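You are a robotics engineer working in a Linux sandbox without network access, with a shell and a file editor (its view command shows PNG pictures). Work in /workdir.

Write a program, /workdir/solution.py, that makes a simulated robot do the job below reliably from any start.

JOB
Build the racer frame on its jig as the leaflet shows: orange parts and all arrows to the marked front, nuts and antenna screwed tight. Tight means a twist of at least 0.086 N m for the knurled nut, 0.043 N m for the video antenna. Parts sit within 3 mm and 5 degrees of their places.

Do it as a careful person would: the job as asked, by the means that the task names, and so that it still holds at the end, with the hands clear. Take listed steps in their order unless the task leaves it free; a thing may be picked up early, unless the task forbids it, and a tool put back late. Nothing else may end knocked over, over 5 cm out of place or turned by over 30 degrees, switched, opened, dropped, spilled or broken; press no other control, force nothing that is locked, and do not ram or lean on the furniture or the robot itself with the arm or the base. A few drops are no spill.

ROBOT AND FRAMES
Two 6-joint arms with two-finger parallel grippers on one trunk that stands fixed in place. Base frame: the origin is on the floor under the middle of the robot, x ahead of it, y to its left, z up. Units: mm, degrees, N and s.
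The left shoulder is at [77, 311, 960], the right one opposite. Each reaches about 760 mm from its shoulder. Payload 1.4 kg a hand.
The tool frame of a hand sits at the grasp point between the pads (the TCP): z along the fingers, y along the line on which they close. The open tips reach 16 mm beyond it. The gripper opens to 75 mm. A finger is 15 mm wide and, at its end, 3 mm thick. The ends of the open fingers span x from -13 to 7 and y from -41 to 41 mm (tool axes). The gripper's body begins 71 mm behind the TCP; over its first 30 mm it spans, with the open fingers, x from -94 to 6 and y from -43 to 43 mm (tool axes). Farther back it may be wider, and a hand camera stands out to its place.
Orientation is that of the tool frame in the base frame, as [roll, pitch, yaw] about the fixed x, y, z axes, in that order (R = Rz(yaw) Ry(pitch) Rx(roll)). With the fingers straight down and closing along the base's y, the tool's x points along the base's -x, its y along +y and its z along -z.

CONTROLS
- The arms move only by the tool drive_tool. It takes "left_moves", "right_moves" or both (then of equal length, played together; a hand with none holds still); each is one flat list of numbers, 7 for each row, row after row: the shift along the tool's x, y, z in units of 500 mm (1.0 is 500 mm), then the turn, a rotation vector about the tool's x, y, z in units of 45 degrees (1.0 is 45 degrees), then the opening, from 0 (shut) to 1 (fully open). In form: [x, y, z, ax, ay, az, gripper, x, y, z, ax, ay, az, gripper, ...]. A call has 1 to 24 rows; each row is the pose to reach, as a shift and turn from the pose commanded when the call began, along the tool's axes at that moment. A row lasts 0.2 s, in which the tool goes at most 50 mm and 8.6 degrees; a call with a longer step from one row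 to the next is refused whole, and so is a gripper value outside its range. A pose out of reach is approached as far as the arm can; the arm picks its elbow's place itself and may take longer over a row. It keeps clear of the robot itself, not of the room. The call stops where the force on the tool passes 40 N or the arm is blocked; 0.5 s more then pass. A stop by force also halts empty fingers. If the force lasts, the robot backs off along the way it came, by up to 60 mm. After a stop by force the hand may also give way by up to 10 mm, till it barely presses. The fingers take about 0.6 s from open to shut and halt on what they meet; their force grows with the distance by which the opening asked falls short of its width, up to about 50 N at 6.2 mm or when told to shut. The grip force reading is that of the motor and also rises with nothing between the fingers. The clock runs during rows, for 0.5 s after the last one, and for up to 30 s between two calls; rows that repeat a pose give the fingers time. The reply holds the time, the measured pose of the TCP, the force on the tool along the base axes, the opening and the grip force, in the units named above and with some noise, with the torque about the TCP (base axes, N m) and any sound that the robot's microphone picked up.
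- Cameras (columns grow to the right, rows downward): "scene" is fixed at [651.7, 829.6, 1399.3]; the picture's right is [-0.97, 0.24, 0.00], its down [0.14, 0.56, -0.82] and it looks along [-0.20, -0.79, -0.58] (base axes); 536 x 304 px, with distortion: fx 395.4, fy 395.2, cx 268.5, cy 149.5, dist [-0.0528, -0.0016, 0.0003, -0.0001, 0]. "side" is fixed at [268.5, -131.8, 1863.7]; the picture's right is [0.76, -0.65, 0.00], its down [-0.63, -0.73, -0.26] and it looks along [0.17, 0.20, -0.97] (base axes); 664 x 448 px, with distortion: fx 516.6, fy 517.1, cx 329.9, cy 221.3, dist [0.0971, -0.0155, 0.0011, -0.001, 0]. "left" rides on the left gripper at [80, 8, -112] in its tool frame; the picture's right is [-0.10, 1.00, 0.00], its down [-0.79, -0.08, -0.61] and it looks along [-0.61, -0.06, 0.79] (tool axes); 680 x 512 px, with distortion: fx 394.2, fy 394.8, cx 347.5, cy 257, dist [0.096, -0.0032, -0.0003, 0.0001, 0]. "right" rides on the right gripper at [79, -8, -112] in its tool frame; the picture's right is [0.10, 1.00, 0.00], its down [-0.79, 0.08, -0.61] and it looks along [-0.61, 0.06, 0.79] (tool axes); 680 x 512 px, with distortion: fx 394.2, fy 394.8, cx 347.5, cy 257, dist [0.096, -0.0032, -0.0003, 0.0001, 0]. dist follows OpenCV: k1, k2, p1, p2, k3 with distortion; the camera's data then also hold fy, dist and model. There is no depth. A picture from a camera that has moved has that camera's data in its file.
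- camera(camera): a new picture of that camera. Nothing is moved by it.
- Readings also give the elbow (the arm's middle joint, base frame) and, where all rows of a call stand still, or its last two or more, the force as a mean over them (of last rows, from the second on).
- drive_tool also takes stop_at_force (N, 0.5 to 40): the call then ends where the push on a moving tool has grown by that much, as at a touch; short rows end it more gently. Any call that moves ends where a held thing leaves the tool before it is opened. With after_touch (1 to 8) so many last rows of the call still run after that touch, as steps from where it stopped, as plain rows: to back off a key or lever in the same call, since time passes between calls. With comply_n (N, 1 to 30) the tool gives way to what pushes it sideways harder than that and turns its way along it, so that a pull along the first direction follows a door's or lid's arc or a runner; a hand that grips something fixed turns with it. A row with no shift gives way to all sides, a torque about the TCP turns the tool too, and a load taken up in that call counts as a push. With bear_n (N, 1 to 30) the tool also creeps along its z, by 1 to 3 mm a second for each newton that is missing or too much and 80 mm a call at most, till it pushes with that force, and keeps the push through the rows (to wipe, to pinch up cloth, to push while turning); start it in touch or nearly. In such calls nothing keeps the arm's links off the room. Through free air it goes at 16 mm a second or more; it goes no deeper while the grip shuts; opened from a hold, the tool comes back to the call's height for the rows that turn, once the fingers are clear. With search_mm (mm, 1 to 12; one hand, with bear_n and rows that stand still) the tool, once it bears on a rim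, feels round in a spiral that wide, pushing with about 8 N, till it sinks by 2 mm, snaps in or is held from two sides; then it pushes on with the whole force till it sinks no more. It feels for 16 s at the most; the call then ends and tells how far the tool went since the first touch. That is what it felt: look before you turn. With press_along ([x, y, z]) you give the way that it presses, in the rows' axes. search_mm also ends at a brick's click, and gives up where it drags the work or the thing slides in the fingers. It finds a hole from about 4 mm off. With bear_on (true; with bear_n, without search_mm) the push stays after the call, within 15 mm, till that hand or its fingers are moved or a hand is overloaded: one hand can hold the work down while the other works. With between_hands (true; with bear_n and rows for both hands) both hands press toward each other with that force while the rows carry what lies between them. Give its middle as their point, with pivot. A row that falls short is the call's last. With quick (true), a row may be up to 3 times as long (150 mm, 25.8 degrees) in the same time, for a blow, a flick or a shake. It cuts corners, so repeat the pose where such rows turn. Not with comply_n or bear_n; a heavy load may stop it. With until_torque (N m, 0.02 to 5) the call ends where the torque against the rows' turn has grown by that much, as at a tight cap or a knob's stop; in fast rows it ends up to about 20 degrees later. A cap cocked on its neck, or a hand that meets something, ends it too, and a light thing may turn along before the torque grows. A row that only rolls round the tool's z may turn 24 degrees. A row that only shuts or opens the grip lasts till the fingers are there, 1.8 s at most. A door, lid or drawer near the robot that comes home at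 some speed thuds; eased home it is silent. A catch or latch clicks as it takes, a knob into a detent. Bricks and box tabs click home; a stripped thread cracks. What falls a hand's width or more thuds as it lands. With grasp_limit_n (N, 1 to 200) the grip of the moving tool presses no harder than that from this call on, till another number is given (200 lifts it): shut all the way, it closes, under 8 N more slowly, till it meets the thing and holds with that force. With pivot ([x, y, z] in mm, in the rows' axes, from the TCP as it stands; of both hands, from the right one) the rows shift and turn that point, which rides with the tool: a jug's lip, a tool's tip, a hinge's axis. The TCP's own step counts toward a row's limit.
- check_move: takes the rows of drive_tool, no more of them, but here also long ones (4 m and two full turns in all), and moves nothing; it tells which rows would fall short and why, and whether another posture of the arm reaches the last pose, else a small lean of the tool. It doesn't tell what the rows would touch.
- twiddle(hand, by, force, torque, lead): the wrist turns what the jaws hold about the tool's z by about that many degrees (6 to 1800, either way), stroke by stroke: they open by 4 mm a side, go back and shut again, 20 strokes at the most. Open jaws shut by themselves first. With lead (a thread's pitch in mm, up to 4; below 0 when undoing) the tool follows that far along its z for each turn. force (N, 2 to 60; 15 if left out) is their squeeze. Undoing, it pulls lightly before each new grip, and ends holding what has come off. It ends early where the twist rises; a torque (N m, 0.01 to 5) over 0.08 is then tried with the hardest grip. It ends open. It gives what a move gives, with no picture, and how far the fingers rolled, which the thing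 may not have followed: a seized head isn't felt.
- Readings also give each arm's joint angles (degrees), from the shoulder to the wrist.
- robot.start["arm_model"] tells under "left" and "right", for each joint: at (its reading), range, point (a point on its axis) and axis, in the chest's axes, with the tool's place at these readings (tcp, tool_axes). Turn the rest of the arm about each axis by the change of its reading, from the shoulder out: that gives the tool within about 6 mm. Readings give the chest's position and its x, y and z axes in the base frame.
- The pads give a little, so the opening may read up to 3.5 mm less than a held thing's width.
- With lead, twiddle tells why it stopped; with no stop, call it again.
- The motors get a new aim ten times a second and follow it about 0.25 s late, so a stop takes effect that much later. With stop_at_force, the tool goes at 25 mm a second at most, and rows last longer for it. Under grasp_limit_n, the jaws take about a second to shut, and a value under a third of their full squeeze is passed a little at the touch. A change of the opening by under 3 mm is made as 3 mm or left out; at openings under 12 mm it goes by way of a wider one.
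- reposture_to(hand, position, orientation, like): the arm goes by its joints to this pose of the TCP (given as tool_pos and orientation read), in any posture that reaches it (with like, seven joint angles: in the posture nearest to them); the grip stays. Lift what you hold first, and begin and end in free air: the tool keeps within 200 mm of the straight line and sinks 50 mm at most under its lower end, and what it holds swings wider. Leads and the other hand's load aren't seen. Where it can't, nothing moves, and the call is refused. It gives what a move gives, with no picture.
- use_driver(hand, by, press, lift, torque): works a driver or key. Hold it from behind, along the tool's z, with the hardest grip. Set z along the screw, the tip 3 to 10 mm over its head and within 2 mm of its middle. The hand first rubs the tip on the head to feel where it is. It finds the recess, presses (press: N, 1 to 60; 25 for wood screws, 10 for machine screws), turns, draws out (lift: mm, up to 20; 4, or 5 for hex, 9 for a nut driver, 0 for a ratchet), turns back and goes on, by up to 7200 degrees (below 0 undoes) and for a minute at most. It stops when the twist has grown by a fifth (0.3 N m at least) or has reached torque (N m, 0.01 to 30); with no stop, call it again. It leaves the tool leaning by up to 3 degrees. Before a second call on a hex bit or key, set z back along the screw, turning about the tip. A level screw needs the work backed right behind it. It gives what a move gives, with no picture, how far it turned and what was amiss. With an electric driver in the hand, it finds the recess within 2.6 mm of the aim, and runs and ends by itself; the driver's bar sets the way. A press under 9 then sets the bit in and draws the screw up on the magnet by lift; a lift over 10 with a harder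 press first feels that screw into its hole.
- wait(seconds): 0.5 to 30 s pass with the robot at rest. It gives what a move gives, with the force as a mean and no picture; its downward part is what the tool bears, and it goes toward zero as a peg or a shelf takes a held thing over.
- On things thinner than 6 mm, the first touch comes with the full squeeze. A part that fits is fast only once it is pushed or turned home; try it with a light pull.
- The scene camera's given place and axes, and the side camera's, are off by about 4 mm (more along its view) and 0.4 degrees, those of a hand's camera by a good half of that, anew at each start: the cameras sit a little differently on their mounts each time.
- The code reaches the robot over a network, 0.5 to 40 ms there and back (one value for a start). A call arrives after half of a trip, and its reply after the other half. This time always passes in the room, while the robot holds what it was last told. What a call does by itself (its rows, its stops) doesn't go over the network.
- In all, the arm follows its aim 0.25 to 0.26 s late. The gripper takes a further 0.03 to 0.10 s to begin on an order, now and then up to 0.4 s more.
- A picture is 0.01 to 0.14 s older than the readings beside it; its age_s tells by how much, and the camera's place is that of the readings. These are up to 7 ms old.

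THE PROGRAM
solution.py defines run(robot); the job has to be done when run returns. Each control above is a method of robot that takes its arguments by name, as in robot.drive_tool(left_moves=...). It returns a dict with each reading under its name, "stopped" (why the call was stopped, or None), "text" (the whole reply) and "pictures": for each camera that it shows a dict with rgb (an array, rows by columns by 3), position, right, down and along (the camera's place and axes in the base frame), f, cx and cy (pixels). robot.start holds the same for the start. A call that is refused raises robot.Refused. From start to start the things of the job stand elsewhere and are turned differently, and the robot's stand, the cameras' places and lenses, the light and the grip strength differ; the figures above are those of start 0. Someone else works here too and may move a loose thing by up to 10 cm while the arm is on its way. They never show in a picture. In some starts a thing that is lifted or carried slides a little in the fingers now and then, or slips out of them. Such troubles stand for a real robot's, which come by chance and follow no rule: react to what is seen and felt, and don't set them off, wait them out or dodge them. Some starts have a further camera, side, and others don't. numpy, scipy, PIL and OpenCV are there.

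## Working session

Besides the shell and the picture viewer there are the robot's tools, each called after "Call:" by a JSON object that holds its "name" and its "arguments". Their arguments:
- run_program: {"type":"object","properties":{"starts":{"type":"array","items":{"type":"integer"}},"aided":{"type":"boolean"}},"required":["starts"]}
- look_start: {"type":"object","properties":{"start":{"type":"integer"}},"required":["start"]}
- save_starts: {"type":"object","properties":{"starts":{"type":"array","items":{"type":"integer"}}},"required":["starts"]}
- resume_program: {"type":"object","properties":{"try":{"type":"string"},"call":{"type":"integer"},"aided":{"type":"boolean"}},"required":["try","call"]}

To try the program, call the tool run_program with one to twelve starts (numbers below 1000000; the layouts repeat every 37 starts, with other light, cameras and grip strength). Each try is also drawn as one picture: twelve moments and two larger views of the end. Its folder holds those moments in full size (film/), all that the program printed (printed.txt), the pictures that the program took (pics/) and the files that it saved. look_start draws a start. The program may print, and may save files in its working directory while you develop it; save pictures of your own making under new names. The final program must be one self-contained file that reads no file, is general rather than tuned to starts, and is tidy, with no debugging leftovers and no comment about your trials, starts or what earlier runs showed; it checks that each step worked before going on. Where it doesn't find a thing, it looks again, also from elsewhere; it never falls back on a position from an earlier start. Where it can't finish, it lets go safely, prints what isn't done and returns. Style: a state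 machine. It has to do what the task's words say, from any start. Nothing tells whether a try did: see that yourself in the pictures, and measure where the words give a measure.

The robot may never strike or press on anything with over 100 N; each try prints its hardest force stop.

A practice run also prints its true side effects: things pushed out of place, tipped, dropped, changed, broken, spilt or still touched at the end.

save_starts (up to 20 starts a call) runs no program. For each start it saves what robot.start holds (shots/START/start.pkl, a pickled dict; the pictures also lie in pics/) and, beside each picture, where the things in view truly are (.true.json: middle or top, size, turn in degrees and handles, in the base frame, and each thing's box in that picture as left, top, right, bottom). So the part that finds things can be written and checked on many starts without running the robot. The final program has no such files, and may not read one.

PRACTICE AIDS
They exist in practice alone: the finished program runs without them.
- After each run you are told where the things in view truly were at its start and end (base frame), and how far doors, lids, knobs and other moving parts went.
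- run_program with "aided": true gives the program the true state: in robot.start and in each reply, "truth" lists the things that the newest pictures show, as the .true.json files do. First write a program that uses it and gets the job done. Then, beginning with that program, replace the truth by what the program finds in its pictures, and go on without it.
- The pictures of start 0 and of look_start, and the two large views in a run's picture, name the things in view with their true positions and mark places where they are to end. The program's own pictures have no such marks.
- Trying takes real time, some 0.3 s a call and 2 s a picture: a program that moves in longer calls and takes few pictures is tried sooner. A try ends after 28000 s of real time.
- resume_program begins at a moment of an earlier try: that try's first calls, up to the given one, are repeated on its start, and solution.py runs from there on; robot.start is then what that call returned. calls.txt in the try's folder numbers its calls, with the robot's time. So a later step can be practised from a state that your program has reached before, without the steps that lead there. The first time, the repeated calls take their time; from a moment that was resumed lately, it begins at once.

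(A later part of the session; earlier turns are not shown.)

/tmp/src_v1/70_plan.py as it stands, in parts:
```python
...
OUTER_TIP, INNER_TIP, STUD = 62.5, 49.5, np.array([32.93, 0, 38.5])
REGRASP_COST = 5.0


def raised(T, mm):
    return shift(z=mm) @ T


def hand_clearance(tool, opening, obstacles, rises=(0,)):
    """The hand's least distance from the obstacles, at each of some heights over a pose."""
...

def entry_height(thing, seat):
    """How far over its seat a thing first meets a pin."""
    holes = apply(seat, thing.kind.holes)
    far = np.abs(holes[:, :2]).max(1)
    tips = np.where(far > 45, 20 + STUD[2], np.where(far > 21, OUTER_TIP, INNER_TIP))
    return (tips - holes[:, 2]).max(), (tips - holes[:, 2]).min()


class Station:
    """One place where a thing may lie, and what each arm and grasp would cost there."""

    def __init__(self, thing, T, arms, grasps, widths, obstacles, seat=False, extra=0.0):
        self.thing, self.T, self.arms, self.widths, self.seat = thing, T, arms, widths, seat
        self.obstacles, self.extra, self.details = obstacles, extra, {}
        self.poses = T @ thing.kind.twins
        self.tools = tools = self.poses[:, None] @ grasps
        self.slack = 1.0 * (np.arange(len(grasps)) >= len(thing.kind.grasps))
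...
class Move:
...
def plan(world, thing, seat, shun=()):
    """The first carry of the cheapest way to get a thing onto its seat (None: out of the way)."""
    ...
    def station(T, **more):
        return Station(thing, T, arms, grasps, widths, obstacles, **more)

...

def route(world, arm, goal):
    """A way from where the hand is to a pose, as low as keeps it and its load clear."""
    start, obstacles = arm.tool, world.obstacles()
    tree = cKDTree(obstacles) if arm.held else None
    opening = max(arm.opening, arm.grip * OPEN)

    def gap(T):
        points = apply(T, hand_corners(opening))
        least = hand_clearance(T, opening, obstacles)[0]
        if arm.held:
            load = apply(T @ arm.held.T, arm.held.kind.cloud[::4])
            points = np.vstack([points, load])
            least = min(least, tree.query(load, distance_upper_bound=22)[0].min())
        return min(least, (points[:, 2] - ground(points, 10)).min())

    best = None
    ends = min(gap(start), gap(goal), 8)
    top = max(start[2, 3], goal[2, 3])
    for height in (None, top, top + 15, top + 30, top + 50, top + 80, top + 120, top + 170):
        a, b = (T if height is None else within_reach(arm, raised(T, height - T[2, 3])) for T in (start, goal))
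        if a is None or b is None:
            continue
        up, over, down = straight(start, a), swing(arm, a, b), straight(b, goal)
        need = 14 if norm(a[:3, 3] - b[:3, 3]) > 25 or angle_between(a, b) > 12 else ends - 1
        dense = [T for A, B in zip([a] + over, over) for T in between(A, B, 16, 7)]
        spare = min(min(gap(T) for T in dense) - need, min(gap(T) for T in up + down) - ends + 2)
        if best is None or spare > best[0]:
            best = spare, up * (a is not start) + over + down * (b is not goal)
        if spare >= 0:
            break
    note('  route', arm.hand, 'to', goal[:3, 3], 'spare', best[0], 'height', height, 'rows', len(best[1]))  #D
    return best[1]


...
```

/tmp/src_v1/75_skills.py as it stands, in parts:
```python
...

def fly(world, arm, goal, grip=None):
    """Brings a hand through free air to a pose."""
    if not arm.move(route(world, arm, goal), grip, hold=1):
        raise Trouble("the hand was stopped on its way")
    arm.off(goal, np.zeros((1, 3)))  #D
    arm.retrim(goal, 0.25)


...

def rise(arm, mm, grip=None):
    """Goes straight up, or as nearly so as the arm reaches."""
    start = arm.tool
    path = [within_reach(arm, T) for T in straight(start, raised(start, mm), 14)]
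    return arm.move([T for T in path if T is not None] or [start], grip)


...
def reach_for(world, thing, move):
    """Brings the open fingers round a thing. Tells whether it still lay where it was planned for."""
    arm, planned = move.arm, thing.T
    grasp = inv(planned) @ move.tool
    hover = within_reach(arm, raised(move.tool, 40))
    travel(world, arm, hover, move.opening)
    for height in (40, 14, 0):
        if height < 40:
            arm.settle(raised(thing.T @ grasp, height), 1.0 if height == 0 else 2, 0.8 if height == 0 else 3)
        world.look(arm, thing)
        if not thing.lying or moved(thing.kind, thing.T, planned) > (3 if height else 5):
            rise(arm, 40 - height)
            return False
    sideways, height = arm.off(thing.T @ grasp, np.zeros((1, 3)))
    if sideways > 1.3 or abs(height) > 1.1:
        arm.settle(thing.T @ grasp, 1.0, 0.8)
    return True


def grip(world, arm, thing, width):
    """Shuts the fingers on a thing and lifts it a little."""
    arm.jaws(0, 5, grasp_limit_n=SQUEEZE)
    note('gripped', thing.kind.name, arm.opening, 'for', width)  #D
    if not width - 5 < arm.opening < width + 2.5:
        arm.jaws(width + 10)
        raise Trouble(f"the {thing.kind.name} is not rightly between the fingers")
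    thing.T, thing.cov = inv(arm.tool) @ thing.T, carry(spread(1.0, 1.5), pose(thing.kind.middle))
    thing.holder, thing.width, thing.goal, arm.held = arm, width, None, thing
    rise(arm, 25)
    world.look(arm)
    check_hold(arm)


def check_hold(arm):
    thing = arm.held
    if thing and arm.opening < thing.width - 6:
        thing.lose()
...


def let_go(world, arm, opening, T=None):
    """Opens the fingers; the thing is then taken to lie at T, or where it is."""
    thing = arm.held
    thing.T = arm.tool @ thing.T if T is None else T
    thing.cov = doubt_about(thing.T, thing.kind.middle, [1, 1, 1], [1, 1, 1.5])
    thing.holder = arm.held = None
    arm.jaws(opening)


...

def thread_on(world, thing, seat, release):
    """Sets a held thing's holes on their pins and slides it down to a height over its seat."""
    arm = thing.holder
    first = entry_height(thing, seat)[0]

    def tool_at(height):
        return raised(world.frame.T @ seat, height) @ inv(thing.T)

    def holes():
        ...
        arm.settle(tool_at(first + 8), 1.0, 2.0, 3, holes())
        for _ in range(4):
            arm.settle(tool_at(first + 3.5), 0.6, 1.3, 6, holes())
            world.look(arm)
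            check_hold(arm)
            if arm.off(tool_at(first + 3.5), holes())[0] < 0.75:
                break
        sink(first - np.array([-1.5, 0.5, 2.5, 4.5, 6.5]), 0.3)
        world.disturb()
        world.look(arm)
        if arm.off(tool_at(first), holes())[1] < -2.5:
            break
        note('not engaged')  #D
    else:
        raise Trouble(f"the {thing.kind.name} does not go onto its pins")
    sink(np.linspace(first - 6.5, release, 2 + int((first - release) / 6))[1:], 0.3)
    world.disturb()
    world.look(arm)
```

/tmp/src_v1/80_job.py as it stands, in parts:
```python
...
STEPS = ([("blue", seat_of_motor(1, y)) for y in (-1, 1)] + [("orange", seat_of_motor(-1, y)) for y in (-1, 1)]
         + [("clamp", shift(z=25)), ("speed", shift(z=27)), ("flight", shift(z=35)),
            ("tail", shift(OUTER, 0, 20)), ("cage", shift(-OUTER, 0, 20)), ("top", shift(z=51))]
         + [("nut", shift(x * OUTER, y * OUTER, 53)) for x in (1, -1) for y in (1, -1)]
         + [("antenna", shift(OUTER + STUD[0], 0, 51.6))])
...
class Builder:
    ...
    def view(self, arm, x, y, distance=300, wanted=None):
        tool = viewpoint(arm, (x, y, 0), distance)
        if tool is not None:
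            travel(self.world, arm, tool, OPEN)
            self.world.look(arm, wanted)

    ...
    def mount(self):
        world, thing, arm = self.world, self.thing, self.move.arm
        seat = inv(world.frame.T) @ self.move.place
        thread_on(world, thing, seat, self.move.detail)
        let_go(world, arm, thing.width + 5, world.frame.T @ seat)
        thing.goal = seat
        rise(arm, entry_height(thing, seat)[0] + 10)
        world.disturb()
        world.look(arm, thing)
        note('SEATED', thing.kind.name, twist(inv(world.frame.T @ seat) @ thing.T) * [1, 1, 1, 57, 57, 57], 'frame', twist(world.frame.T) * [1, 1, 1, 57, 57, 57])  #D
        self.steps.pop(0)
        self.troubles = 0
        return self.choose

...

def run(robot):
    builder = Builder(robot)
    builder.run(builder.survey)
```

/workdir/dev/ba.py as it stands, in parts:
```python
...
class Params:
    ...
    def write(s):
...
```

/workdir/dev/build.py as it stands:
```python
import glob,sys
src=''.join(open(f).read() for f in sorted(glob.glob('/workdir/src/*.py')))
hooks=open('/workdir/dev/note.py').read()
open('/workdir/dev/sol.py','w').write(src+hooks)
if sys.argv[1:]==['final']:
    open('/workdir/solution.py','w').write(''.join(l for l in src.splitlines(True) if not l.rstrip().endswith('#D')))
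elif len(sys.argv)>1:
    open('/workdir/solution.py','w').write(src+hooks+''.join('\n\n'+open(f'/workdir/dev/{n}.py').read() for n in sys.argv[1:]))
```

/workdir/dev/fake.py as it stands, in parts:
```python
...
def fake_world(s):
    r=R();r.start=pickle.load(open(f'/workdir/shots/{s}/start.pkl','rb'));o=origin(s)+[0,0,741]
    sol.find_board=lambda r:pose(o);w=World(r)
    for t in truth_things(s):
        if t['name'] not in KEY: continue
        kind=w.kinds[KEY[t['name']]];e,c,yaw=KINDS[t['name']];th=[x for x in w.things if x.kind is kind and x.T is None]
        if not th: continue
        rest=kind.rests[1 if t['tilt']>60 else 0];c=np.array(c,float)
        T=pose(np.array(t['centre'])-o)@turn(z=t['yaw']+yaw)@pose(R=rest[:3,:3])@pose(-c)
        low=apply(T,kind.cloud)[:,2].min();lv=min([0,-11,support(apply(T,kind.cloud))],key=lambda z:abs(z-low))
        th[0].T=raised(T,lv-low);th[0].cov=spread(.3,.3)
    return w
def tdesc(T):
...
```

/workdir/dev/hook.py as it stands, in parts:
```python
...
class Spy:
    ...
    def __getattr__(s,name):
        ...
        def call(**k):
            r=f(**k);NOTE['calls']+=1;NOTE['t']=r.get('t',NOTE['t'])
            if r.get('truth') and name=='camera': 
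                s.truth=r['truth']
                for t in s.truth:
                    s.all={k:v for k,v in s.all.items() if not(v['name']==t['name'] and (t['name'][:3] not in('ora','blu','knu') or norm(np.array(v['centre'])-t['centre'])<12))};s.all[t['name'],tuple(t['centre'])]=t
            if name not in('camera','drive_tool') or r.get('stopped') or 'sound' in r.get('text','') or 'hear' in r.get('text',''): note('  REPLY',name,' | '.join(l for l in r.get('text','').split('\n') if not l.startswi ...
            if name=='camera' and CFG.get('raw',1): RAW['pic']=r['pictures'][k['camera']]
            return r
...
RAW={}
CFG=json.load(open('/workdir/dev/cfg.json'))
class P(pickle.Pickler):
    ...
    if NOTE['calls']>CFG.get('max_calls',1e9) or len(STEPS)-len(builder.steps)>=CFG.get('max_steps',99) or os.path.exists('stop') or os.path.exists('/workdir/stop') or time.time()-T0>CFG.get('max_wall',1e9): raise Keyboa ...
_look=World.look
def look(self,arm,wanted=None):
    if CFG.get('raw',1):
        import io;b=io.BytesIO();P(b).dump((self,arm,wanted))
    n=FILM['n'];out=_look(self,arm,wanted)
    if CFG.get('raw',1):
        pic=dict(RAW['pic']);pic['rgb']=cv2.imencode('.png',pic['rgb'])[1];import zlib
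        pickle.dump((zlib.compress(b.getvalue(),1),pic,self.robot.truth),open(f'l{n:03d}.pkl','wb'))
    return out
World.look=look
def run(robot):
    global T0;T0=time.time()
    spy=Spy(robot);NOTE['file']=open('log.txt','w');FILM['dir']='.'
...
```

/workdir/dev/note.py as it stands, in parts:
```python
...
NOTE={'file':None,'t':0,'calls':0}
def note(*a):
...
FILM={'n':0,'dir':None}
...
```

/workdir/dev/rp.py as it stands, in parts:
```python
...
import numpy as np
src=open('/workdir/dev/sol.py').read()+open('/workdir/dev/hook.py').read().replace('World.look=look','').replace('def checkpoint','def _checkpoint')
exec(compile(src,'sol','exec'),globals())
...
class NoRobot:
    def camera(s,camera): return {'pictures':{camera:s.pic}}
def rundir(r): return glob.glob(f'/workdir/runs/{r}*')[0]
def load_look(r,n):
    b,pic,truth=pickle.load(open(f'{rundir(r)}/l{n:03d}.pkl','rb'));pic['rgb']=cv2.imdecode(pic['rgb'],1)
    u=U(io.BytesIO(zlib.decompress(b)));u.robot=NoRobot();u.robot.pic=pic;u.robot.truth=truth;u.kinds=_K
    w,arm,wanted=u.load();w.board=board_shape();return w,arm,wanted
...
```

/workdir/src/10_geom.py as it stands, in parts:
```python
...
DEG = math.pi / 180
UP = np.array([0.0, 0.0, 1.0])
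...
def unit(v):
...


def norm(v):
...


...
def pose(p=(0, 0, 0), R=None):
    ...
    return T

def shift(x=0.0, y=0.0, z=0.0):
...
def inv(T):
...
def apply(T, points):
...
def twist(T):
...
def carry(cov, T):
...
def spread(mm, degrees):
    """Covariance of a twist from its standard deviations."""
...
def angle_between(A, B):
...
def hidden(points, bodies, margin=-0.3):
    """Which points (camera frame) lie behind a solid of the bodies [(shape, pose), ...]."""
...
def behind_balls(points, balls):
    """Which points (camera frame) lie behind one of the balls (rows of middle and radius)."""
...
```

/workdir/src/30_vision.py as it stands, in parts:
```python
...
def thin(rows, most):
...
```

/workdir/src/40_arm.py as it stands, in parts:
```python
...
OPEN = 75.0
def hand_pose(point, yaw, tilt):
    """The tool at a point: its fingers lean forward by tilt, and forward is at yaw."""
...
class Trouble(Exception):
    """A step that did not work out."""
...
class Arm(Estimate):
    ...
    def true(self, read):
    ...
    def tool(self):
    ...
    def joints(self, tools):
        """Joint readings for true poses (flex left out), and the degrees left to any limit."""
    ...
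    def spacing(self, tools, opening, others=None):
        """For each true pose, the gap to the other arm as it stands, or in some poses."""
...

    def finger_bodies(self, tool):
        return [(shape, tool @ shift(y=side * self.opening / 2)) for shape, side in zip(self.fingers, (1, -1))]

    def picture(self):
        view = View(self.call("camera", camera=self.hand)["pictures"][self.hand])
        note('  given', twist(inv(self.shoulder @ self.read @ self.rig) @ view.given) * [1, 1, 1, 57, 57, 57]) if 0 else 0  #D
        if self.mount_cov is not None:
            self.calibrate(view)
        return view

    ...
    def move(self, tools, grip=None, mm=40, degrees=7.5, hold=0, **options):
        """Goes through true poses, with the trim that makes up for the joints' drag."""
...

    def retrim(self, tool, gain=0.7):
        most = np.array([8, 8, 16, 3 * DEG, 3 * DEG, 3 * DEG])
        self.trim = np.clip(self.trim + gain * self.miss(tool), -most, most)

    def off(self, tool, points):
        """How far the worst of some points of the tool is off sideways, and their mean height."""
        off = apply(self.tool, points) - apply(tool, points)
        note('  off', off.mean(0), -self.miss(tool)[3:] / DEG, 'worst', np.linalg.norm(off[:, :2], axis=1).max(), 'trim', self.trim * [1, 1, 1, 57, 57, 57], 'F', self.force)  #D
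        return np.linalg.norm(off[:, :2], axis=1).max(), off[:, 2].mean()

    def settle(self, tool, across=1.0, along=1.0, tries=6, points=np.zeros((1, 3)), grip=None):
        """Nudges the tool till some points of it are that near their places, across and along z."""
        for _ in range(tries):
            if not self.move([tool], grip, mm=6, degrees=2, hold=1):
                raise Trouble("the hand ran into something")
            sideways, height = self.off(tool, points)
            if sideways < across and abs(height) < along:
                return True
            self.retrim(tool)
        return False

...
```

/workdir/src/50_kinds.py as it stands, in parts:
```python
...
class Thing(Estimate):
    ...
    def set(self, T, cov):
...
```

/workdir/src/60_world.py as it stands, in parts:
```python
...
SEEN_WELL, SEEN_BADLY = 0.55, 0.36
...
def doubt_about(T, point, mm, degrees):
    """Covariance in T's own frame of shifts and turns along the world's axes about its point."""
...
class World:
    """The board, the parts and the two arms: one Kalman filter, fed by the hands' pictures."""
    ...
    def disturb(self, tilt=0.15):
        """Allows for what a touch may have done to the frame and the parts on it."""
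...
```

```bash
cd /workdir; python3 - <<'E'
p='src/40_arm.py'; s=open(p).read()
a=s.index('    def retrim('); b=s.index('    def off(')
s=s[:a]+'''    def retrim(self, gain=0.7):
        """Takes a share of the hand's present lag behind its aim into the trim."""
        most = np.array([8, 8, 16, 3 * DEG, 3 * DEG, 3 * DEG])
        self.trim = np.clip(self.trim + gain * (self.miss(self.true(self.aim)) - self.trim), -most, most)

'''+s[b:]
s=s.replace("self.retrim(tool)","self.retrim(np.array([0.7, 0.7, 0.7 * (abs(height) > along / 2), 0.6, 0.6, 0.6]))")
s=s.replace("""        note('  given', twist(inv(self.shoulder @ self.read @ self.rig) @ view.given) * [1, 1, 1, 57, 57, 57]) if 0 else 0  #D
""","")
open(p,'w').write(s)

p='src/70_plan.py'; s=open(p).read()
a=s.index('def entry_height('); b=s.index('class Station')
s=s[:a]+'''def pin_tips(thing, seat):
    """For each hole of a thing the tip of its pin, and how far over its seat it meets that."""
    holes = apply(seat, thing.kind.holes)
    far = np.abs(holes[:, :2]).max(1)
    tips = np.where(far > 45, 20 + STUD[2], np.where(far > 21, OUTER_TIP, INNER_TIP))
    return np.column_stack([holes[:, :2], tips]), tips - holes[:, 2]


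def entry_height(thing, seat):
    """How far over its seat a thing meets its first and its last pin."""
    heights = pin_tips(thing, seat)[1]
    return heights.max(), heights.min()


'''+s[b:]
s=s.replace('''        spare = min(min(gap(T) for T in dense) - need, min(gap(T) for T in up + down) - ends + 2)
''','''        spare = min(min(gap(T) for T in dense) - need, min(gap(T) for T in up + down) - ends + 2,
                    (arm.spacing(up + dense + down, opening).min() - apart) * shy)
''').replace('''def route(world, arm, goal):
    """A way from where the hand is to a pose, as low as keeps it and its load clear."""''','''def route(world, arm, goal, shy=True):
    """A way to a pose, as low as keeps the hand and its load clear (if shy, of the other arm too)."""''').replace('''    top = max(start[2, 3], goal[2, 3])
''','''    apart = min(arm.spacing([start, goal], opening).min() - 5, ARMS_APART)
    top = max(start[2, 3], goal[2, 3])
''').replace("REGRASP_COST = 5.0\n","REGRASP_COST = 5.0\nARMS_APART = 25\n")
s+='''

def lookout(world, arm, work, points):
    """A pose from which the idle arm's camera sees some points while the other hand works there."""
    worker, target = arm.other, points.mean(0)
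    rays = [mm * unit([u, v, 1]) for mm in (190, 240, 300, 370) for u in (-0.42, 0, 0.42) for v in (-0.33, -0.08)]
    turned = np.array([hand_pose(target, yaw, tilt) for yaw in range(-150, 151, 15) for tilt in range(0, 61, 10)])
    tools = np.concatenate([[arm.tool]] + [turned @ pose(-apply(arm.mount, ray)) for ray in rays])
    room = arm.joints(tools)[1]
    tools, room = (a[(room > 1) & (tools[:, 2, 3] > 55)] for a in (tools, room))
    cameras = tools @ arm.mount
    sight = target - cameras[:, :3, 3]
    own = unit(target - (work[0] @ worker.mount)[:3, 3])
    apart = arm.spacing(tools, OPEN, np.array(work))
    cost = (np.linalg.norm(sight, axis=1) / 110 + 2.5 * (unit(sight) @ own) ** 2 + 5 * (unit(sight)[:, 2] + 0.55) ** 2
            + 1.5 * np.exp(-room / 6) + np.maximum(55 - apart, 0) / 25
            + np.minimum(np.linalg.norm(tools[:, :3, 3] - arm.tool[:3, 3], axis=1), 100) / 200)
    balls, obstacles = worker.balls(work[0][None], worker.opening)[0, :-4], world.obstacles()
    options = []
    for i in np.flatnonzero(apart > ARMS_APART + 5)[np.argsort(cost[apart > ARMS_APART + 5])][:150]:
        if options and cost[i] > min(options)[0]:
            break
        T = inv(cameras[i])
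        seen = apply(T, points)
        fingers = worker.finger_bodies(T @ work[0]) + arm.finger_bodies(inv(arm.mount), OPEN)
        lost = (hidden(seen, fingers, 1) | behind_balls(seen, np.column_stack([apply(T, balls[:, :3]), balls[:, 3]]))
                | (np.abs(seen[:, :2]) > seen[:, 2:] * [0.75, 0.55]).any(1))
        if hand_clearance(tools[i], OPEN, obstacles)[0] > 20:
            options.append((cost[i] + 5 * lost.mean(), i))
    if not options:
        raise Trouble("the other hand finds no place to watch from")
    i = min(options)[1]
    note('  lookout', arm.hand, tdesc(tools[i]), 'sight', sight[i], 'cos', float(unit(sight[i]) @ own), 'cost', min(options)[0], cost[i], 'apart', apart[i], len(options))  #D
    return tools[i]
'''
open(p,'w').write(s)

p='src/40_arm.py'; s=open(p).read()
s=s.replace('''    def finger_bodies(self, tool):
        return [(shape, tool @ shift(y=side * self.opening / 2)) for shape, side in zip(self.fingers, (1, -1))]''','''    def finger_bodies(self, tool, opening=None):
        half = (opening or self.opening) / 2
        return [(shape, tool @ shift(y=side * half)) for shape, side in zip(self.fingers, (1, -1))]''')
open(p,'w').write(s)

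p='src/75_skills.py'; s=open(p).read()
a=s.index('def fly('); b=s.index('def rise(')
s=s[:a]+'''def fly(arm, path, grip=None):
    """Brings a hand along a way through free air."""
    if not arm.move(path, grip, hold=1):
        raise Trouble("the hand was stopped on its way")
    arm.off(path[-1], np.zeros((1, 3)))  #D
    arm.retrim(0.25)


def park(world, arm):
    rest = hand_pose(apply(arm.stand, (200, 167 if arm.hand == "left" else -167, 15)), 0, 0)
    if norm(arm.tool[:3, 3] - rest[:3, 3]) > 70:
        fly(arm, route(world, arm, rest))


def travel(world, arm, goal, grip=None):
    """Brings a hand to a pose, after sending the other one away if that is near its way."""
    path = route(world, arm, goal, False)
    if arm.spacing(path + [raised(goal, -40)], max(arm.opening, grip or 0)).min() < ARMS_APART:
        park(world, arm.other)
    fly(arm, path, grip)


def watch(world, arm, work, points):
    """Posts the idle arm where it sees some points while this one works in some poses."""
    post = lookout(world, arm.other, work, points)
    if norm(post[:3, 3] - arm.other.tool[:3, 3]) > 1 or angle_between(post, arm.other.tool) > 1:
        path = route(world, arm.other, post)
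        note('  watch way', arm.other.spacing(path, OPEN).min())  #D
        fly(arm.other, path, OPEN)


'''+s[b:]
s=s.replace("world.look(arm, thing)","world.look(arm, wanted=thing)")
s=s.replace('''    thing.T, thing.cov = inv(arm.tool) @ thing.T, carry(spread(1.0, 1.5), pose(thing.kind.middle))
''','''    thing.set(inv(arm.tool) @ thing.T, carry(spread(1.0, 1.5), pose(thing.kind.middle)))
''').replace('''    thing.T = arm.tool @ thing.T if T is None else T
    thing.cov = doubt_about(thing.T, thing.kind.middle, [1, 1, 1], [1, 1, 1.5])
''','''    T = thing.place if T is None else T
    thing.set(T, doubt_about(T, thing.kind.middle, [1, 1, 1], [1, 1, 1.5]))
''')
a=s.index('def thread_on(')
s=s[:a]+'''class Fitting:
    """Brings a held thing down over its pins, watched by both hands' cameras.

    The frame lies loose in its jig and tips at a light push on one pin. So the holes are
    lined up in free air, dipped only a little, and go deeper once the pictures show them on.
    """

    def __init__(self, world, thing, seat):
        self.world, self.thing, self.seat, self.arm = world, thing, seat, thing.holder
        self.rest = world.frame.T
        self.tips, self.levels = pin_tips(thing, seat)
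        self.seen = False

    def tool_at(self, height):
        return raised(self.rest @ self.seat, height) @ inv(self.thing.T)

    def holes(self):
        return apply(self.thing.T, self.thing.kind.holes)

    def gauge(self, level):
        """For the holes that meet their pins at a level: the worst miss, and the depth on them."""
        d = (apply(inv(self.world.frame.T) @ self.thing.place, self.thing.kind.holes) - self.tips)[np.abs(self.levels - level) < 1]
        note('  gauge', level, d.mean(0), 'worst', np.linalg.norm(d[:, :2], axis=1).max(), 'frame', twist(inv(self.rest) @ self.world.frame.T) * [1, 1, 1, 57, 57, 57], self.seen)  #D
        return np.linalg.norm(d[:, :2], axis=1).max(), -d[:, 2].mean()

    def look(self, touched):
        world = self.world
        if touched:
            world.disturb(1.5)
        fits = world.look(self.arm, self.arm.other)
        check_hold(self.arm)
        self.seen = world.frame in fits and fits[world.frame].share > SEEN_WELL
        if self.seen and self.gauge(self.levels.max())[1] < -1:
            self.rest = world.frame.T

    def approach(self):
        world, arm, first = self.world, self.arm, self.levels.max()
        travel(world, arm, self.tool_at(first + 12))
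        check_hold(arm)
        part = apply(raised(self.rest @ self.seat, first), thin(self.thing.kind.cloud, 40))
        pins = apply(self.rest, np.vstack([self.tips - down * UP for down in np.linspace(0, 12, 24 // len(self.tips))]))
        watch(world, arm, [self.tool_at(h) for h in (first, 0, first + 30)], np.vstack([part, pins]))
        self.look(False)

    def line_up(self, level, touched):
        for _ in range(4):
            self.arm.settle(self.tool_at(level + 3.5), 0.6, 1.5, 5, self.holes())
            self.look(touched)
            miss, depth = self.gauge(level)
            if miss < 0.75 and self.seen:
                break
            touched = depth > -1

    def dip(self, level):
        """Dips the holes onto their pins. Tells whether they went on."""
        for _ in range(3):
            self.arm.retrim(np.array([0.6, 0.6, 1, 0.3, 0.3, 0.3]))
            self.lower(level - 3)
            self.look(True)
            miss, depth = self.gauge(level)
            if self.seen and depth > 1.4 and miss < 1.4:
                return True
            if miss > 1.1 or angle_between(self.rest, self.world.frame.T) > 2:
                break
        note('not engaged')  #D
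        return False

    def lower(self, height):
        if not self.arm.move([self.tool_at(height)], mm=8, degrees=2):
            raise Trouble(f"the {self.thing.kind.name} ran into something")
        return self.arm.off(self.tool_at(height), self.holes())

    def enter(self, level):
        for attempt in range(6):
            self.line_up(level, attempt > 0 or level < self.levels.max() - 1)
            if self.dip(level):
                return
            self.lower(level + 7)
        raise Trouble(f"the {self.thing.kind.name} does not go onto its pins")

    def slide(self, start, end):
        for height in np.linspace(start, end, 2 + int(abs(start - end) / 9))[1:]:
            self.arm.retrim(np.array([0.5, 0.5, 0.3, 0.3, 0.3, 0.3]))
            self.lower(height)
        self.look(True)
        self.gauge(self.levels.min())

    def run(self, release):
        self.approach()
        first, last = self.levels.max(), self.levels.min()
        self.enter(first)
        if last < first - 1:
            self.enter(last)
        self.slide(last - 3, release)
'''
open(p,'w').write(s)

p='src/80_job.py'; s=open(p).read()
s=s.replace("self.world.look(arm, wanted)","self.world.look(arm, wanted=wanted)").replace("thread_on(world, thing, seat, self.move.detail)","Fitting(world, thing, seat).run(self.move.detail)")
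s=s.replace('''        world.disturb()
        world.look(arm, thing)
''','''        world.disturb(1.0)
        world.look(arm, arm.other, wanted=thing)
''')
open(p,'w').write(s)

p='dev/hook.py'; s=open(p).read()
a=s.index('_look=World.look'); b=s.index('def run(robot)')
s=s[:a]+'''_look=World.look
def look(self,*arms,wanted=None):
    if CFG.get('raw',1):
        import io;b=io.BytesIO();P(b).dump((self,arms,wanted))
    n=FILM['n'];RAW.clear();out=_look(self,*arms,wanted=wanted)
    if CFG.get('raw',1):
        import zlib
        pics={k:{**p,'rgb':cv2.imencode('.png',p['rgb'])[1]} for k,p in RAW.items()}
        pickle.dump((zlib.compress(b.getvalue(),1),pics,self.robot.truth),open(f'l{n:03d}.pkl','wb'))
    return out
World.look=look
'''+s[b:]
s=s.replace("RAW['pic']=r['pictures'][k['camera']]","RAW[k['camera']]=r['pictures'][k['camera']]\n            if name=='camera' and NOTE['calls']<4: note('KEYS',list(r.keys()),r['text'][:600])")
open(p,'w').write(s)
p='dev/rp.py'; s=open(p).read()
s=s.replace("{camera:s.pic}","{camera:s.pic[camera]}").replace(";pic['rgb']=cv2.imdecode(pic['rgb'],1)",";pic={k:{**p,'rgb':cv2.imdecode(p['rgb'],1)} for k,p in pic.items()}")
open(p,'w').write(s)
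E
python3 dev/build.py; df -h /workdir | tail -1; du -sh runs; ls -la runs/012_start16/l010.pkl; cat > dev/t30.py <<'E'
from fake import *
for s in (0,21,10,31):
    w=fake_world(s);t0=time.time()
    for key,seat in STEPS[:10]:
        c=[t for t in w.things if t.kind is w.kinds[key] and t.goal is None and t.T is not None]
        if not c: continue
        th=c[0]
        for n in range(5):
            m=plan(w,th,seat)
            if m is None or m.station.seat: break
            th.T=m.place
        if m:
            G=th.kind.grasps[m.grasp];arm=m.arm;arm.held=th;th.holder=arm;th.T=inv(G);arm.opening=th.kind.widths[m.grasp]
            f=Fitting(w,th,m.place);first=f.levels.max()
            part = apply(raised(f.seat, first), thin(th.kind.cloud, 40));pins=np.vstack([f.tips - down * UP for down in np.linspace(0, 12, 24 // len(f.tips))])
            sol.NOTE['print']=1;print(s,key,arm.hand,tdesc(f.tool_at(0)),end=' ');t=time.time()
            try: lookout(w,arm.other,[f.tool_at(h) for h in (first,0,first+30)],np.vstack([part,pins]))
            except Trouble as e: print(e)
            sol.NOTE['print']=0;arm.held=th.holder=None
        th.T=seat;th.goal=seat
    print(time.time()-t0,time.time()-t)
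E
cd dev; sed -i 's/th\[0\].T=raised(T,lv-low);th\[0\].cov=spread(.3,.3)/th[0].set(raised(T,lv-low),spread(.3,.3))/' fake.py; python3 t30.py
```

```text
/dev/vda        252G  2.5G   79G   3% /
842M	runs
-rw-r--r-- 1 agent agent 682511 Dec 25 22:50 runs/012_start16/l010.pkl
0 blue left y-45t48   lookout right y15t50 sight [ 213.89  181.55 -106.25] cos 0.10 cost 3.68 3.44 apart 62.15 19
0 blue left y-15t42   lookout right y90t50 sight [ 80.96 214.23 -71.76] cos -0.13 cost 4.21 3.43 apart 46.23 91
0 orange left y-15t30   lookout right y75t60 sight [-46.5  290.11 -60.6 ] cos -0.09 cost 5.06 4.12 apart 48.86 49
0 orange left y-90t30   lookout right y105t30 sight [  40.56  239.63 -175.88] cos -0.42 cost 3.85 3.77 apart 56.23 20
0 clamp right y-0t42   lookout left y-60t50 sight [  23.31 -279.59 -106.23] cos 0.14 cost 4.01 3.54 apart 53.46 8
0 speed left y-0t36   lookout right y60t60 sight [ 30.17 292.26 -60.6 ] cos 0.12 cost 5.28 3.87 apart 67.55 84
0 flight right y-0t42   lookout left y-60t40 sight [  15.21 -286.47  -87.76] cos 0.09 cost 4.87 3.70 apart 54.95 61
0 tail right y30t42   lookout left y-60t40 sight [ 120.7  -228.45 -152.46] cos -0.01 cost 3.55 3.24 apart 63.23 16
0 cage right y-0t36   lookout left y-90t50 sight [  -9.7  -280.74 -105.31] cos 0.07 cost 4.38 3.52 apart 61.50 40
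0 top right y-0t42   lookout left y-60t50 sight [  23.31 -279.59 -106.23] cos 0.12 cost 4.33 3.54 apart 53.11 23
6.218381881713867 0.0974726676940918
21 blue left y-45t24   lookout right y75t40 sight [ 162.31  213.15 -135.  ] cos 0.12 cost 3.67 3.36 apart 53.92 15
21 blue left y45t18   lookout right y75t60 sight [-46.08 290.06 -61.19] cos 0.52 cost 5.06 4.51 apart 72.65 10
21 orange left y-135t6   lookout right y90t50 sight [-119.58  253.55 -106.84] cos 0.15 cost 3.79 3.48 apart 54.86 2
21 orange left y-45t12   lookout right y60t50 sight [ 131.88  247.77 -105.91] cos 0.02 cost 3.85 3.46 apart 54.29 22
21 clamp right y-0t18   lookout left y-90t50 sight [  -9.89 -280.38 -106.25] cos 0.16 cost 3.95 3.49 apart 58.74 14
21 speed right y-0t24   lookout left y-90t50 sight [  -9.89 -280.38 -106.25] cos 0.13 cost 4.87 3.47 apart 58.14 122
21 flight right y90t18   lookout left y-60t20 sight [  -9.58 -304.37 -210.16] cos -0.23 cost 4.17 4.02 apart 68.56 102
21 tail right y-0t24   lookout left y-90t50 sight [  -9.89 -280.38 -106.25] cos 0.15 cost 4.27 3.49 apart 60.63 40
21 cage right y-0t18   lookout left y-105t50 sight [ -82.12 -268.26 -106.25] cos -0.03 cost 4.65 3.56 apart 58.98 111
21 top right y-0t18   lookout left y-90t50 sight [  -9.89 -280.38 -106.25] cos 0.15 cost 4.03 3.48 apart 57.95 22
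7.749611139297485 0.12717461585998535
10 blue right y45t42   lookout left y-0t60 sight [214.78 -95.46 -48.54] cos 0.07 cost 3.94 3.32 apart 54.65 40
10 blue right y45t42   lookout left y-45t50 sight [ 191.83 -205.1  -105.51] cos 0.04 cost 3.74 3.43 apart 65.00 17
10 orange right y45t36   lookout left y-15t50 sight [ 214.33 -180.97 -106.37] cos 0.15 cost 3.79 3.48 apart 59.35 25
10 orange right y-0t24   lookout left y-90t60 sight [  -9.38 -294.73  -55.17] cos 0.20 cost 5.18 4.32 apart 47.21 47
10 clamp right y-0t30   lookout left y-60t50 sight [  23.59 -279.51 -106.37] cos 0.20 cost 4.19 3.72 apart 52.07 14
10 speed right y-0t30   lookout left y-60t50 sight [  21.22 -296.26  -42.18] cos 0.08 cost 5.11 4.10 apart 68.80 77
10 flight right y-0t30   lookout left y-60t60 sight [  30.9  -292.17  -60.68] cos 0.14 cost 5.13 3.88 apart 68.05 78
10 tail right y60t36   lookout left y-45t40 sight [ 175.86 -189.13 -152.65] cos -0.10 cost 3.52 3.28 apart 56.80 12
10 cage right y-0t18   lookout left y-105t50 sight [  29.18 -284.81  -89.63] cos 0.22 cost 4.77 3.68 apart 60.83 70
10 top right y-0t36   lookout left y-60t50 sight [  23.59 -279.51 -106.37] cos 0.15 cost 4.36 3.73 apart 51.11 25
7.4604809284210205 0.07573962211608887
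31 blue left y-45t36   lookout right y60t40 sight [ 120.06  228.35 -153.1 ] cos -0.07 cost 3.78 3.39 apart 51.58 22
31 blue left y-0t30   lookout right y75t60 sight [ 53.12 229.77 -44.56] cos -0.01 cost 4.21 3.35 apart 57.12 73
31 orange left y-135t0   lookout right y15t30 sight [ 239.86  230.74 -161.64] cos -0.08 cost 4.10 3.94 apart 55.18 30
31 orange left y-45t18   lookout right y60t50 sight [ 131.39  247.98 -106.01] cos -0.03 cost 3.81 3.42 apart 58.83 22
31 clamp right y-0t42   lookout left y-60t50 sight [  23.2  -279.49 -106.52] cos 0.14 cost 3.99 3.52 apart 53.58 10
31 speed left y-90t36   lookout right y60t40 sight [  11.53  260.17 -148.93] cos -0.58 cost 4.20 4.13 apart 58.87 78
31 flight right y90t48   lookout left y-60t40 sight [ 211.92 -163.94 -134.94] cos -0.48 cost 5.03 3.86 apart 66.49 150
31 tail left y30t48   lookout right y90t60 sight [-16.33 299.16  15.39] cos 0.48 cost 6.37 6.13 apart 44.27 26
31 cage left y-0t12   lookout right y105t50 sight [ 28.44 284.64 -90.4 ] cos 0.22 cost 4.61 3.67 apart 64.49 85
31 top right y-0t42   lookout left y-60t50 sight [  23.2  -279.49 -106.52] cos 0.12 cost 4.31 3.53 apart 53.19 36
9.33684253692627 0.13756322860717773
```

```bash
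cd /workdir; python3 - <<'E'
p='src/70_plan.py'; s=open(p).read()
s=s.replace("+ 5 * (unit(sight)[:, 2] + 0.55) ** 2","+ 12 * (unit(sight)[:, 2] + 0.55) ** 2").replace("(tools[:, 2, 3] > 55)]","(tools[:, 2, 3] > 55) & ((tools @ arm.mount)[:, 2, 3] > 85)]")
open(p,'w').write(s)
E
echo '{"max_steps":7,"max_wall":900}' > dev/cfg.json; python3 dev/build.py hook; rm -rf runs/012_start{0,10,21}/l*.pkl
```

```text
(no output)
```

Call:
{"name": "run_program", "arguments": {"starts": [21,0,16,10], "aided": true}}

```text
start 21: the program ran to its end; ended at 374 s after 337 calls; force stops 0; side effects: none; picture: runs/014_start21/film.png
truly, at the start (base frame, mm): orange motor arm middle [312.0, 262.0, 769.0], turned -90.0 degrees; orange motor arm middle [440.0, 262.0, 769.0], turned -90.0 degrees; blue motor arm middle [376.0, 262.0, 769.0], turned -90.0 degrees; blue motor arm middle [504.0, 262.0, 769.0], turned -90.0 degrees; arm clamp middle [493.0, -138.0, 750.0], turned -90.0 degrees; speed controller middle [403.0, -138.0, 752.0], turned 0.0 degrees; flight controller middle [403.0, -214.0, 752.0], turned -90.0 degrees; camera cage middle [271.0, -149.0, 756.0], turned 9.0 degrees; tail mount middle [262.0, -308.0, 760.0], turned -83.0 degrees; top plate middle [493.0, -242.0, 751.0], turned -90.0 degrees; knurled nut middle [291.0, 114.0, 746.0], turned 94.0 degrees; knurled nut middle [293.0, 52.0, 746.0], turned -90.0 degrees; knurled nut middle [309.0, 21.0, 746.0], turned -117.0 degrees; knurled nut middle [304.0, -45.0, 746.0], turned 51.0 degrees; video antenna middle [420.0, -257.0, 749.0], turned 152.0 degrees; bottom plate middle [438.0, 25.0, 781.0], turned -90.0 degrees
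truly, at the end (base frame, mm): orange motor arm middle [386.0, -26.0, 781.0], turned -135.0 degrees; orange motor arm middle [387.0, 76.0, 781.0], turned 135.0 degrees; blue motor arm middle [489.0, -26.0, 781.0], turned -45.0 degrees; blue motor arm middle [488.0, 77.0, 781.0], turned 46.0 degrees; arm clamp middle [438.0, 25.0, 767.0], turned -90.0 degrees; speed controller middle [437.0, 25.0, 772.0], turned -90.0 degrees; flight controller middle [437.0, 25.0, 780.0], turned -90.0 degrees; camera cage middle [271.0, -149.0, 756.0], turned 9.0 degrees; tail mount middle [262.0, -308.0, 760.0], turned -83.0 degrees; top plate middle [493.0, -242.0, 751.0], turned -90.0 degrees; knurled nut middle [291.0, 114.0, 746.0], turned 94.0 degrees; knurled nut middle [293.0, 52.0, 746.0], turned -90.0 degrees; knurled nut middle [309.0, 21.0, 746.0], turned -117.0 degrees; knurled nut middle [304.0, -45.0, 746.0], turned 51.0 degrees; video antenna middle [421.0, -256.0, 749.0], turned 77.0 degrees; bottom plate middle [438.0, 25.0, 781.0], turned -90.0 degrees
halted
steps left 8

start 0: the program ran to its end; ended at 474 s after 388 calls; force stops 0; side effects: none; picture: runs/014_start0/film.png
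truly, at the start (base frame, mm): orange motor arm middle [462.0, 262.0, 769.0], turned -90.0 degrees; orange motor arm middle [590.0, 262.0, 769.0], turned -90.0 degrees; blue motor arm middle [526.0, 262.0, 769.0], turned -90.0 degrees; blue motor arm middle [654.0, 262.0, 769.0], turned -90.0 degrees; arm clamp middle [643.0, -138.0, 750.0], turned -90.0 degrees; speed controller middle [553.0, -138.0, 752.0], turned 0.0 degrees; flight controller middle [553.0, -214.0, 752.0], turned -90.0 degrees; camera cage middle [466.0, -124.0, 756.0], turned -54.0 degrees; tail mount middle [501.0, -339.0, 751.0], turned -81.0 degrees; top plate middle [643.0, -242.0, 751.0], turned -90.0 degrees; knurled nut middle [443.0, 106.0, 746.0], turned -90.0 degrees; knurled nut middle [443.0, 52.0, 746.0], turned -90.0 degrees; knurled nut middle [443.0, -2.0, 746.0], turned -90.0 degrees; knurled nut middle [443.0, -56.0, 746.0], turned -90.0 degrees; video antenna middle [553.0, -275.0, 768.0], turned -90.0 degrees
truly, at the end (base frame, mm): orange motor arm middle [537.0, -26.0, 781.0], turned -135.0 degrees; orange motor arm middle [536.0, 76.0, 781.0], turned 135.0 degrees; blue motor arm middle [639.0, -26.0, 781.0], turned -46.0 degrees; blue motor arm middle [639.0, 76.0, 781.0], turned 45.0 degrees; arm clamp middle [588.0, 26.0, 767.0], turned -90.0 degrees; speed controller middle [588.0, 26.0, 772.0], turned -90.0 degrees; flight controller middle [588.0, 26.0, 780.0], turned -90.0 degrees; camera cage middle [466.0, -124.0, 756.0], turned -54.0 degrees; tail mount middle [501.0, -339.0, 751.0], turned -81.0 degrees; top plate middle [643.0, -242.0, 751.0], turned -90.0 degrees; knurled nut middle [443.0, 106.0, 746.0], turned -90.0 degrees; knurled nut middle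 [443.0, 52.0, 746.0], turned -90.0 degrees; knurled nut middle [443.0, -2.0, 746.0], turned -90.0 degrees; knurled nut middle [443.0, -56.0, 746.0], turned -90.0 degrees; video antenna middle [553.0, -275.0, 768.0], turned -90.0 degrees; bottom plate middle [588.0, 26.0, 781.0], turned -90.0 degrees
halted
steps left 8

start 16: the program ran to its end; ended at 204 s after 174 calls; force stops 0; side effects: fr arm1 is still touched; picture: runs/014_start16/film.png
truly, at the start (base frame, mm): orange motor arm middle [312.0, 212.0, 769.0], turned -90.0 degrees; orange motor arm middle [440.0, 212.0, 769.0], turned -90.0 degrees; blue motor arm middle [376.0, 212.0, 769.0], turned -90.0 degrees; blue motor arm middle [504.0, 212.0, 769.0], turned -90.0 degrees; arm clamp middle [493.0, -188.0, 750.0], turned -90.0 degrees; speed controller middle [403.0, -188.0, 752.0], turned 0.0 degrees; flight controller middle [403.0, -264.0, 752.0], turned -90.0 degrees; camera cage middle [278.0, -184.0, 756.0], turned 94.0 degrees; tail mount middle [258.0, -332.0, 760.0], turned -164.0 degrees; top plate middle [493.0, -292.0, 751.0], turned -90.0 degrees; knurled nut middle [293.0, 56.0, 746.0], turned -90.0 degrees; knurled nut middle [293.0, 2.0, 746.0], turned -90.0 degrees; knurled nut middle [283.0, -44.0, 746.0], turned 85.0 degrees; knurled nut middle [293.0, -106.0, 746.0], turned -90.0 degrees; video antenna middle [399.0, -311.0, 749.0], turned 173.0 degrees; bottom plate middle [438.0, -25.0, 781.0], turned -90.0 degrees
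truly, at the end (base frame, mm): orange motor arm middle [312.0, 212.0, 769.0], turned -90.0 degrees; orange motor arm middle [386.0, -78.0, 837.0], turned -135.0 degrees; blue motor arm middle [489.0, -76.0, 781.0], turned -45.0 degrees; blue motor arm middle [489.0, 26.0, 781.0], turned 45.0 degrees; arm clamp middle [493.0, -188.0, 750.0], turned -90.0 degrees; speed controller middle [403.0, -188.0, 752.0], turned 0.0 degrees; flight controller middle [403.0, -264.0, 752.0], turned -90.0 degrees; camera cage middle [278.0, -184.0, 756.0], turned 94.0 degrees; tail mount middle [258.0, -332.0, 760.0], turned -164.0 degrees; top plate middle [493.0, -292.0, 751.0], turned -90.0 degrees; knurled nut middle [293.0, 56.0, 746.0], turned -90.0 degrees; knurled nut middle [293.0, 2.0, 746.0], turned -90.0 degrees; knurled nut middle [283.0, -44.0, 746.0], turned 85.0 degrees; knurled nut middle [293.0, -106.0, 746.0], turned -90.0 degrees; video antenna middle [399.0, -312.0, 749.0], turned -112.0 degrees; bottom plate middle [438.0, -25.0, 781.0], turned -90.0 degrees
steps left 13

start 10: the program ran to its end; ended at 345 s after 257 calls; force stops 0; side effects: none; picture: runs/014_start10/film.png
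truly, at the start (base frame, mm): orange motor arm middle [462.0, 112.0, 769.0], turned -90.0 degrees; orange motor arm middle [590.0, 112.0, 769.0], turned -90.0 degrees; blue motor arm middle [526.0, 112.0, 769.0], turned -90.0 degrees; blue motor arm middle [654.0, 112.0, 769.0], turned -90.0 degrees; arm clamp middle [643.0, -288.0, 750.0], turned -90.0 degrees; speed controller middle [553.0, -288.0, 752.0], turned 0.0 degrees; flight controller middle [553.0, -364.0, 752.0], turned -90.0 degrees; camera cage middle [420.0, -279.0, 756.0], turned 10.0 degrees; tail mount middle [457.0, -454.0, 760.0], turned 109.0 degrees; top plate middle [643.0, -392.0, 751.0], turned -90.0 degrees; knurled nut middle [443.0, -44.0, 746.0], turned -90.0 degrees; knurled nut middle [443.0, -98.0, 746.0], turned -90.0 degrees; knurled nut middle [450.0, -129.0, 746.0], turned -10.0 degrees; knurled nut middle [438.0, -196.0, 746.0], turned 29.0 degrees; video antenna middle [557.0, -410.0, 749.0], turned -139.0 degrees; frame building board middle [558.0, -125.0, 745.0], turned -90.0 degrees
truly, at the end (base frame, mm): orange motor arm middle [453.0, 108.0, 769.0], turned -91.0 degrees; orange motor arm middle [538.0, -176.0, 781.0], turned -135.0 degrees; blue motor arm middle [639.0, -176.0, 781.0], turned -45.0 degrees; blue motor arm middle [639.0, -73.0, 781.0], turned 45.0 degrees; arm clamp middle [643.0, -288.0, 750.0], turned -90.0 degrees; speed controller middle [553.0, -288.0, 752.0], turned 0.0 degrees; flight controller middle [553.0, -364.0, 752.0], turned -90.0 degrees; camera cage middle [420.0, -279.0, 756.0], turned 10.0 degrees; tail mount middle [457.0, -454.0, 760.0], turned 109.0 degrees; top plate middle [643.0, -392.0, 751.0], turned -90.0 degrees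; knurled nut middle [443.0, -44.0, 746.0], turned -90.0 degrees; knurled nut middle [443.0, -98.0, 746.0], turned -90.0 degrees; knurled nut middle [450.0, -129.0, 746.0], turned -10.0 degrees; knurled nut middle [438.0, -196.0, 746.0], turned 29.0 degrees; video antenna middle [556.0, -409.0, 749.0], turned 146.0 degrees; frame building board middle [558.0, -125.0, 745.0], turned -90.0 degrees
steps left 12
```

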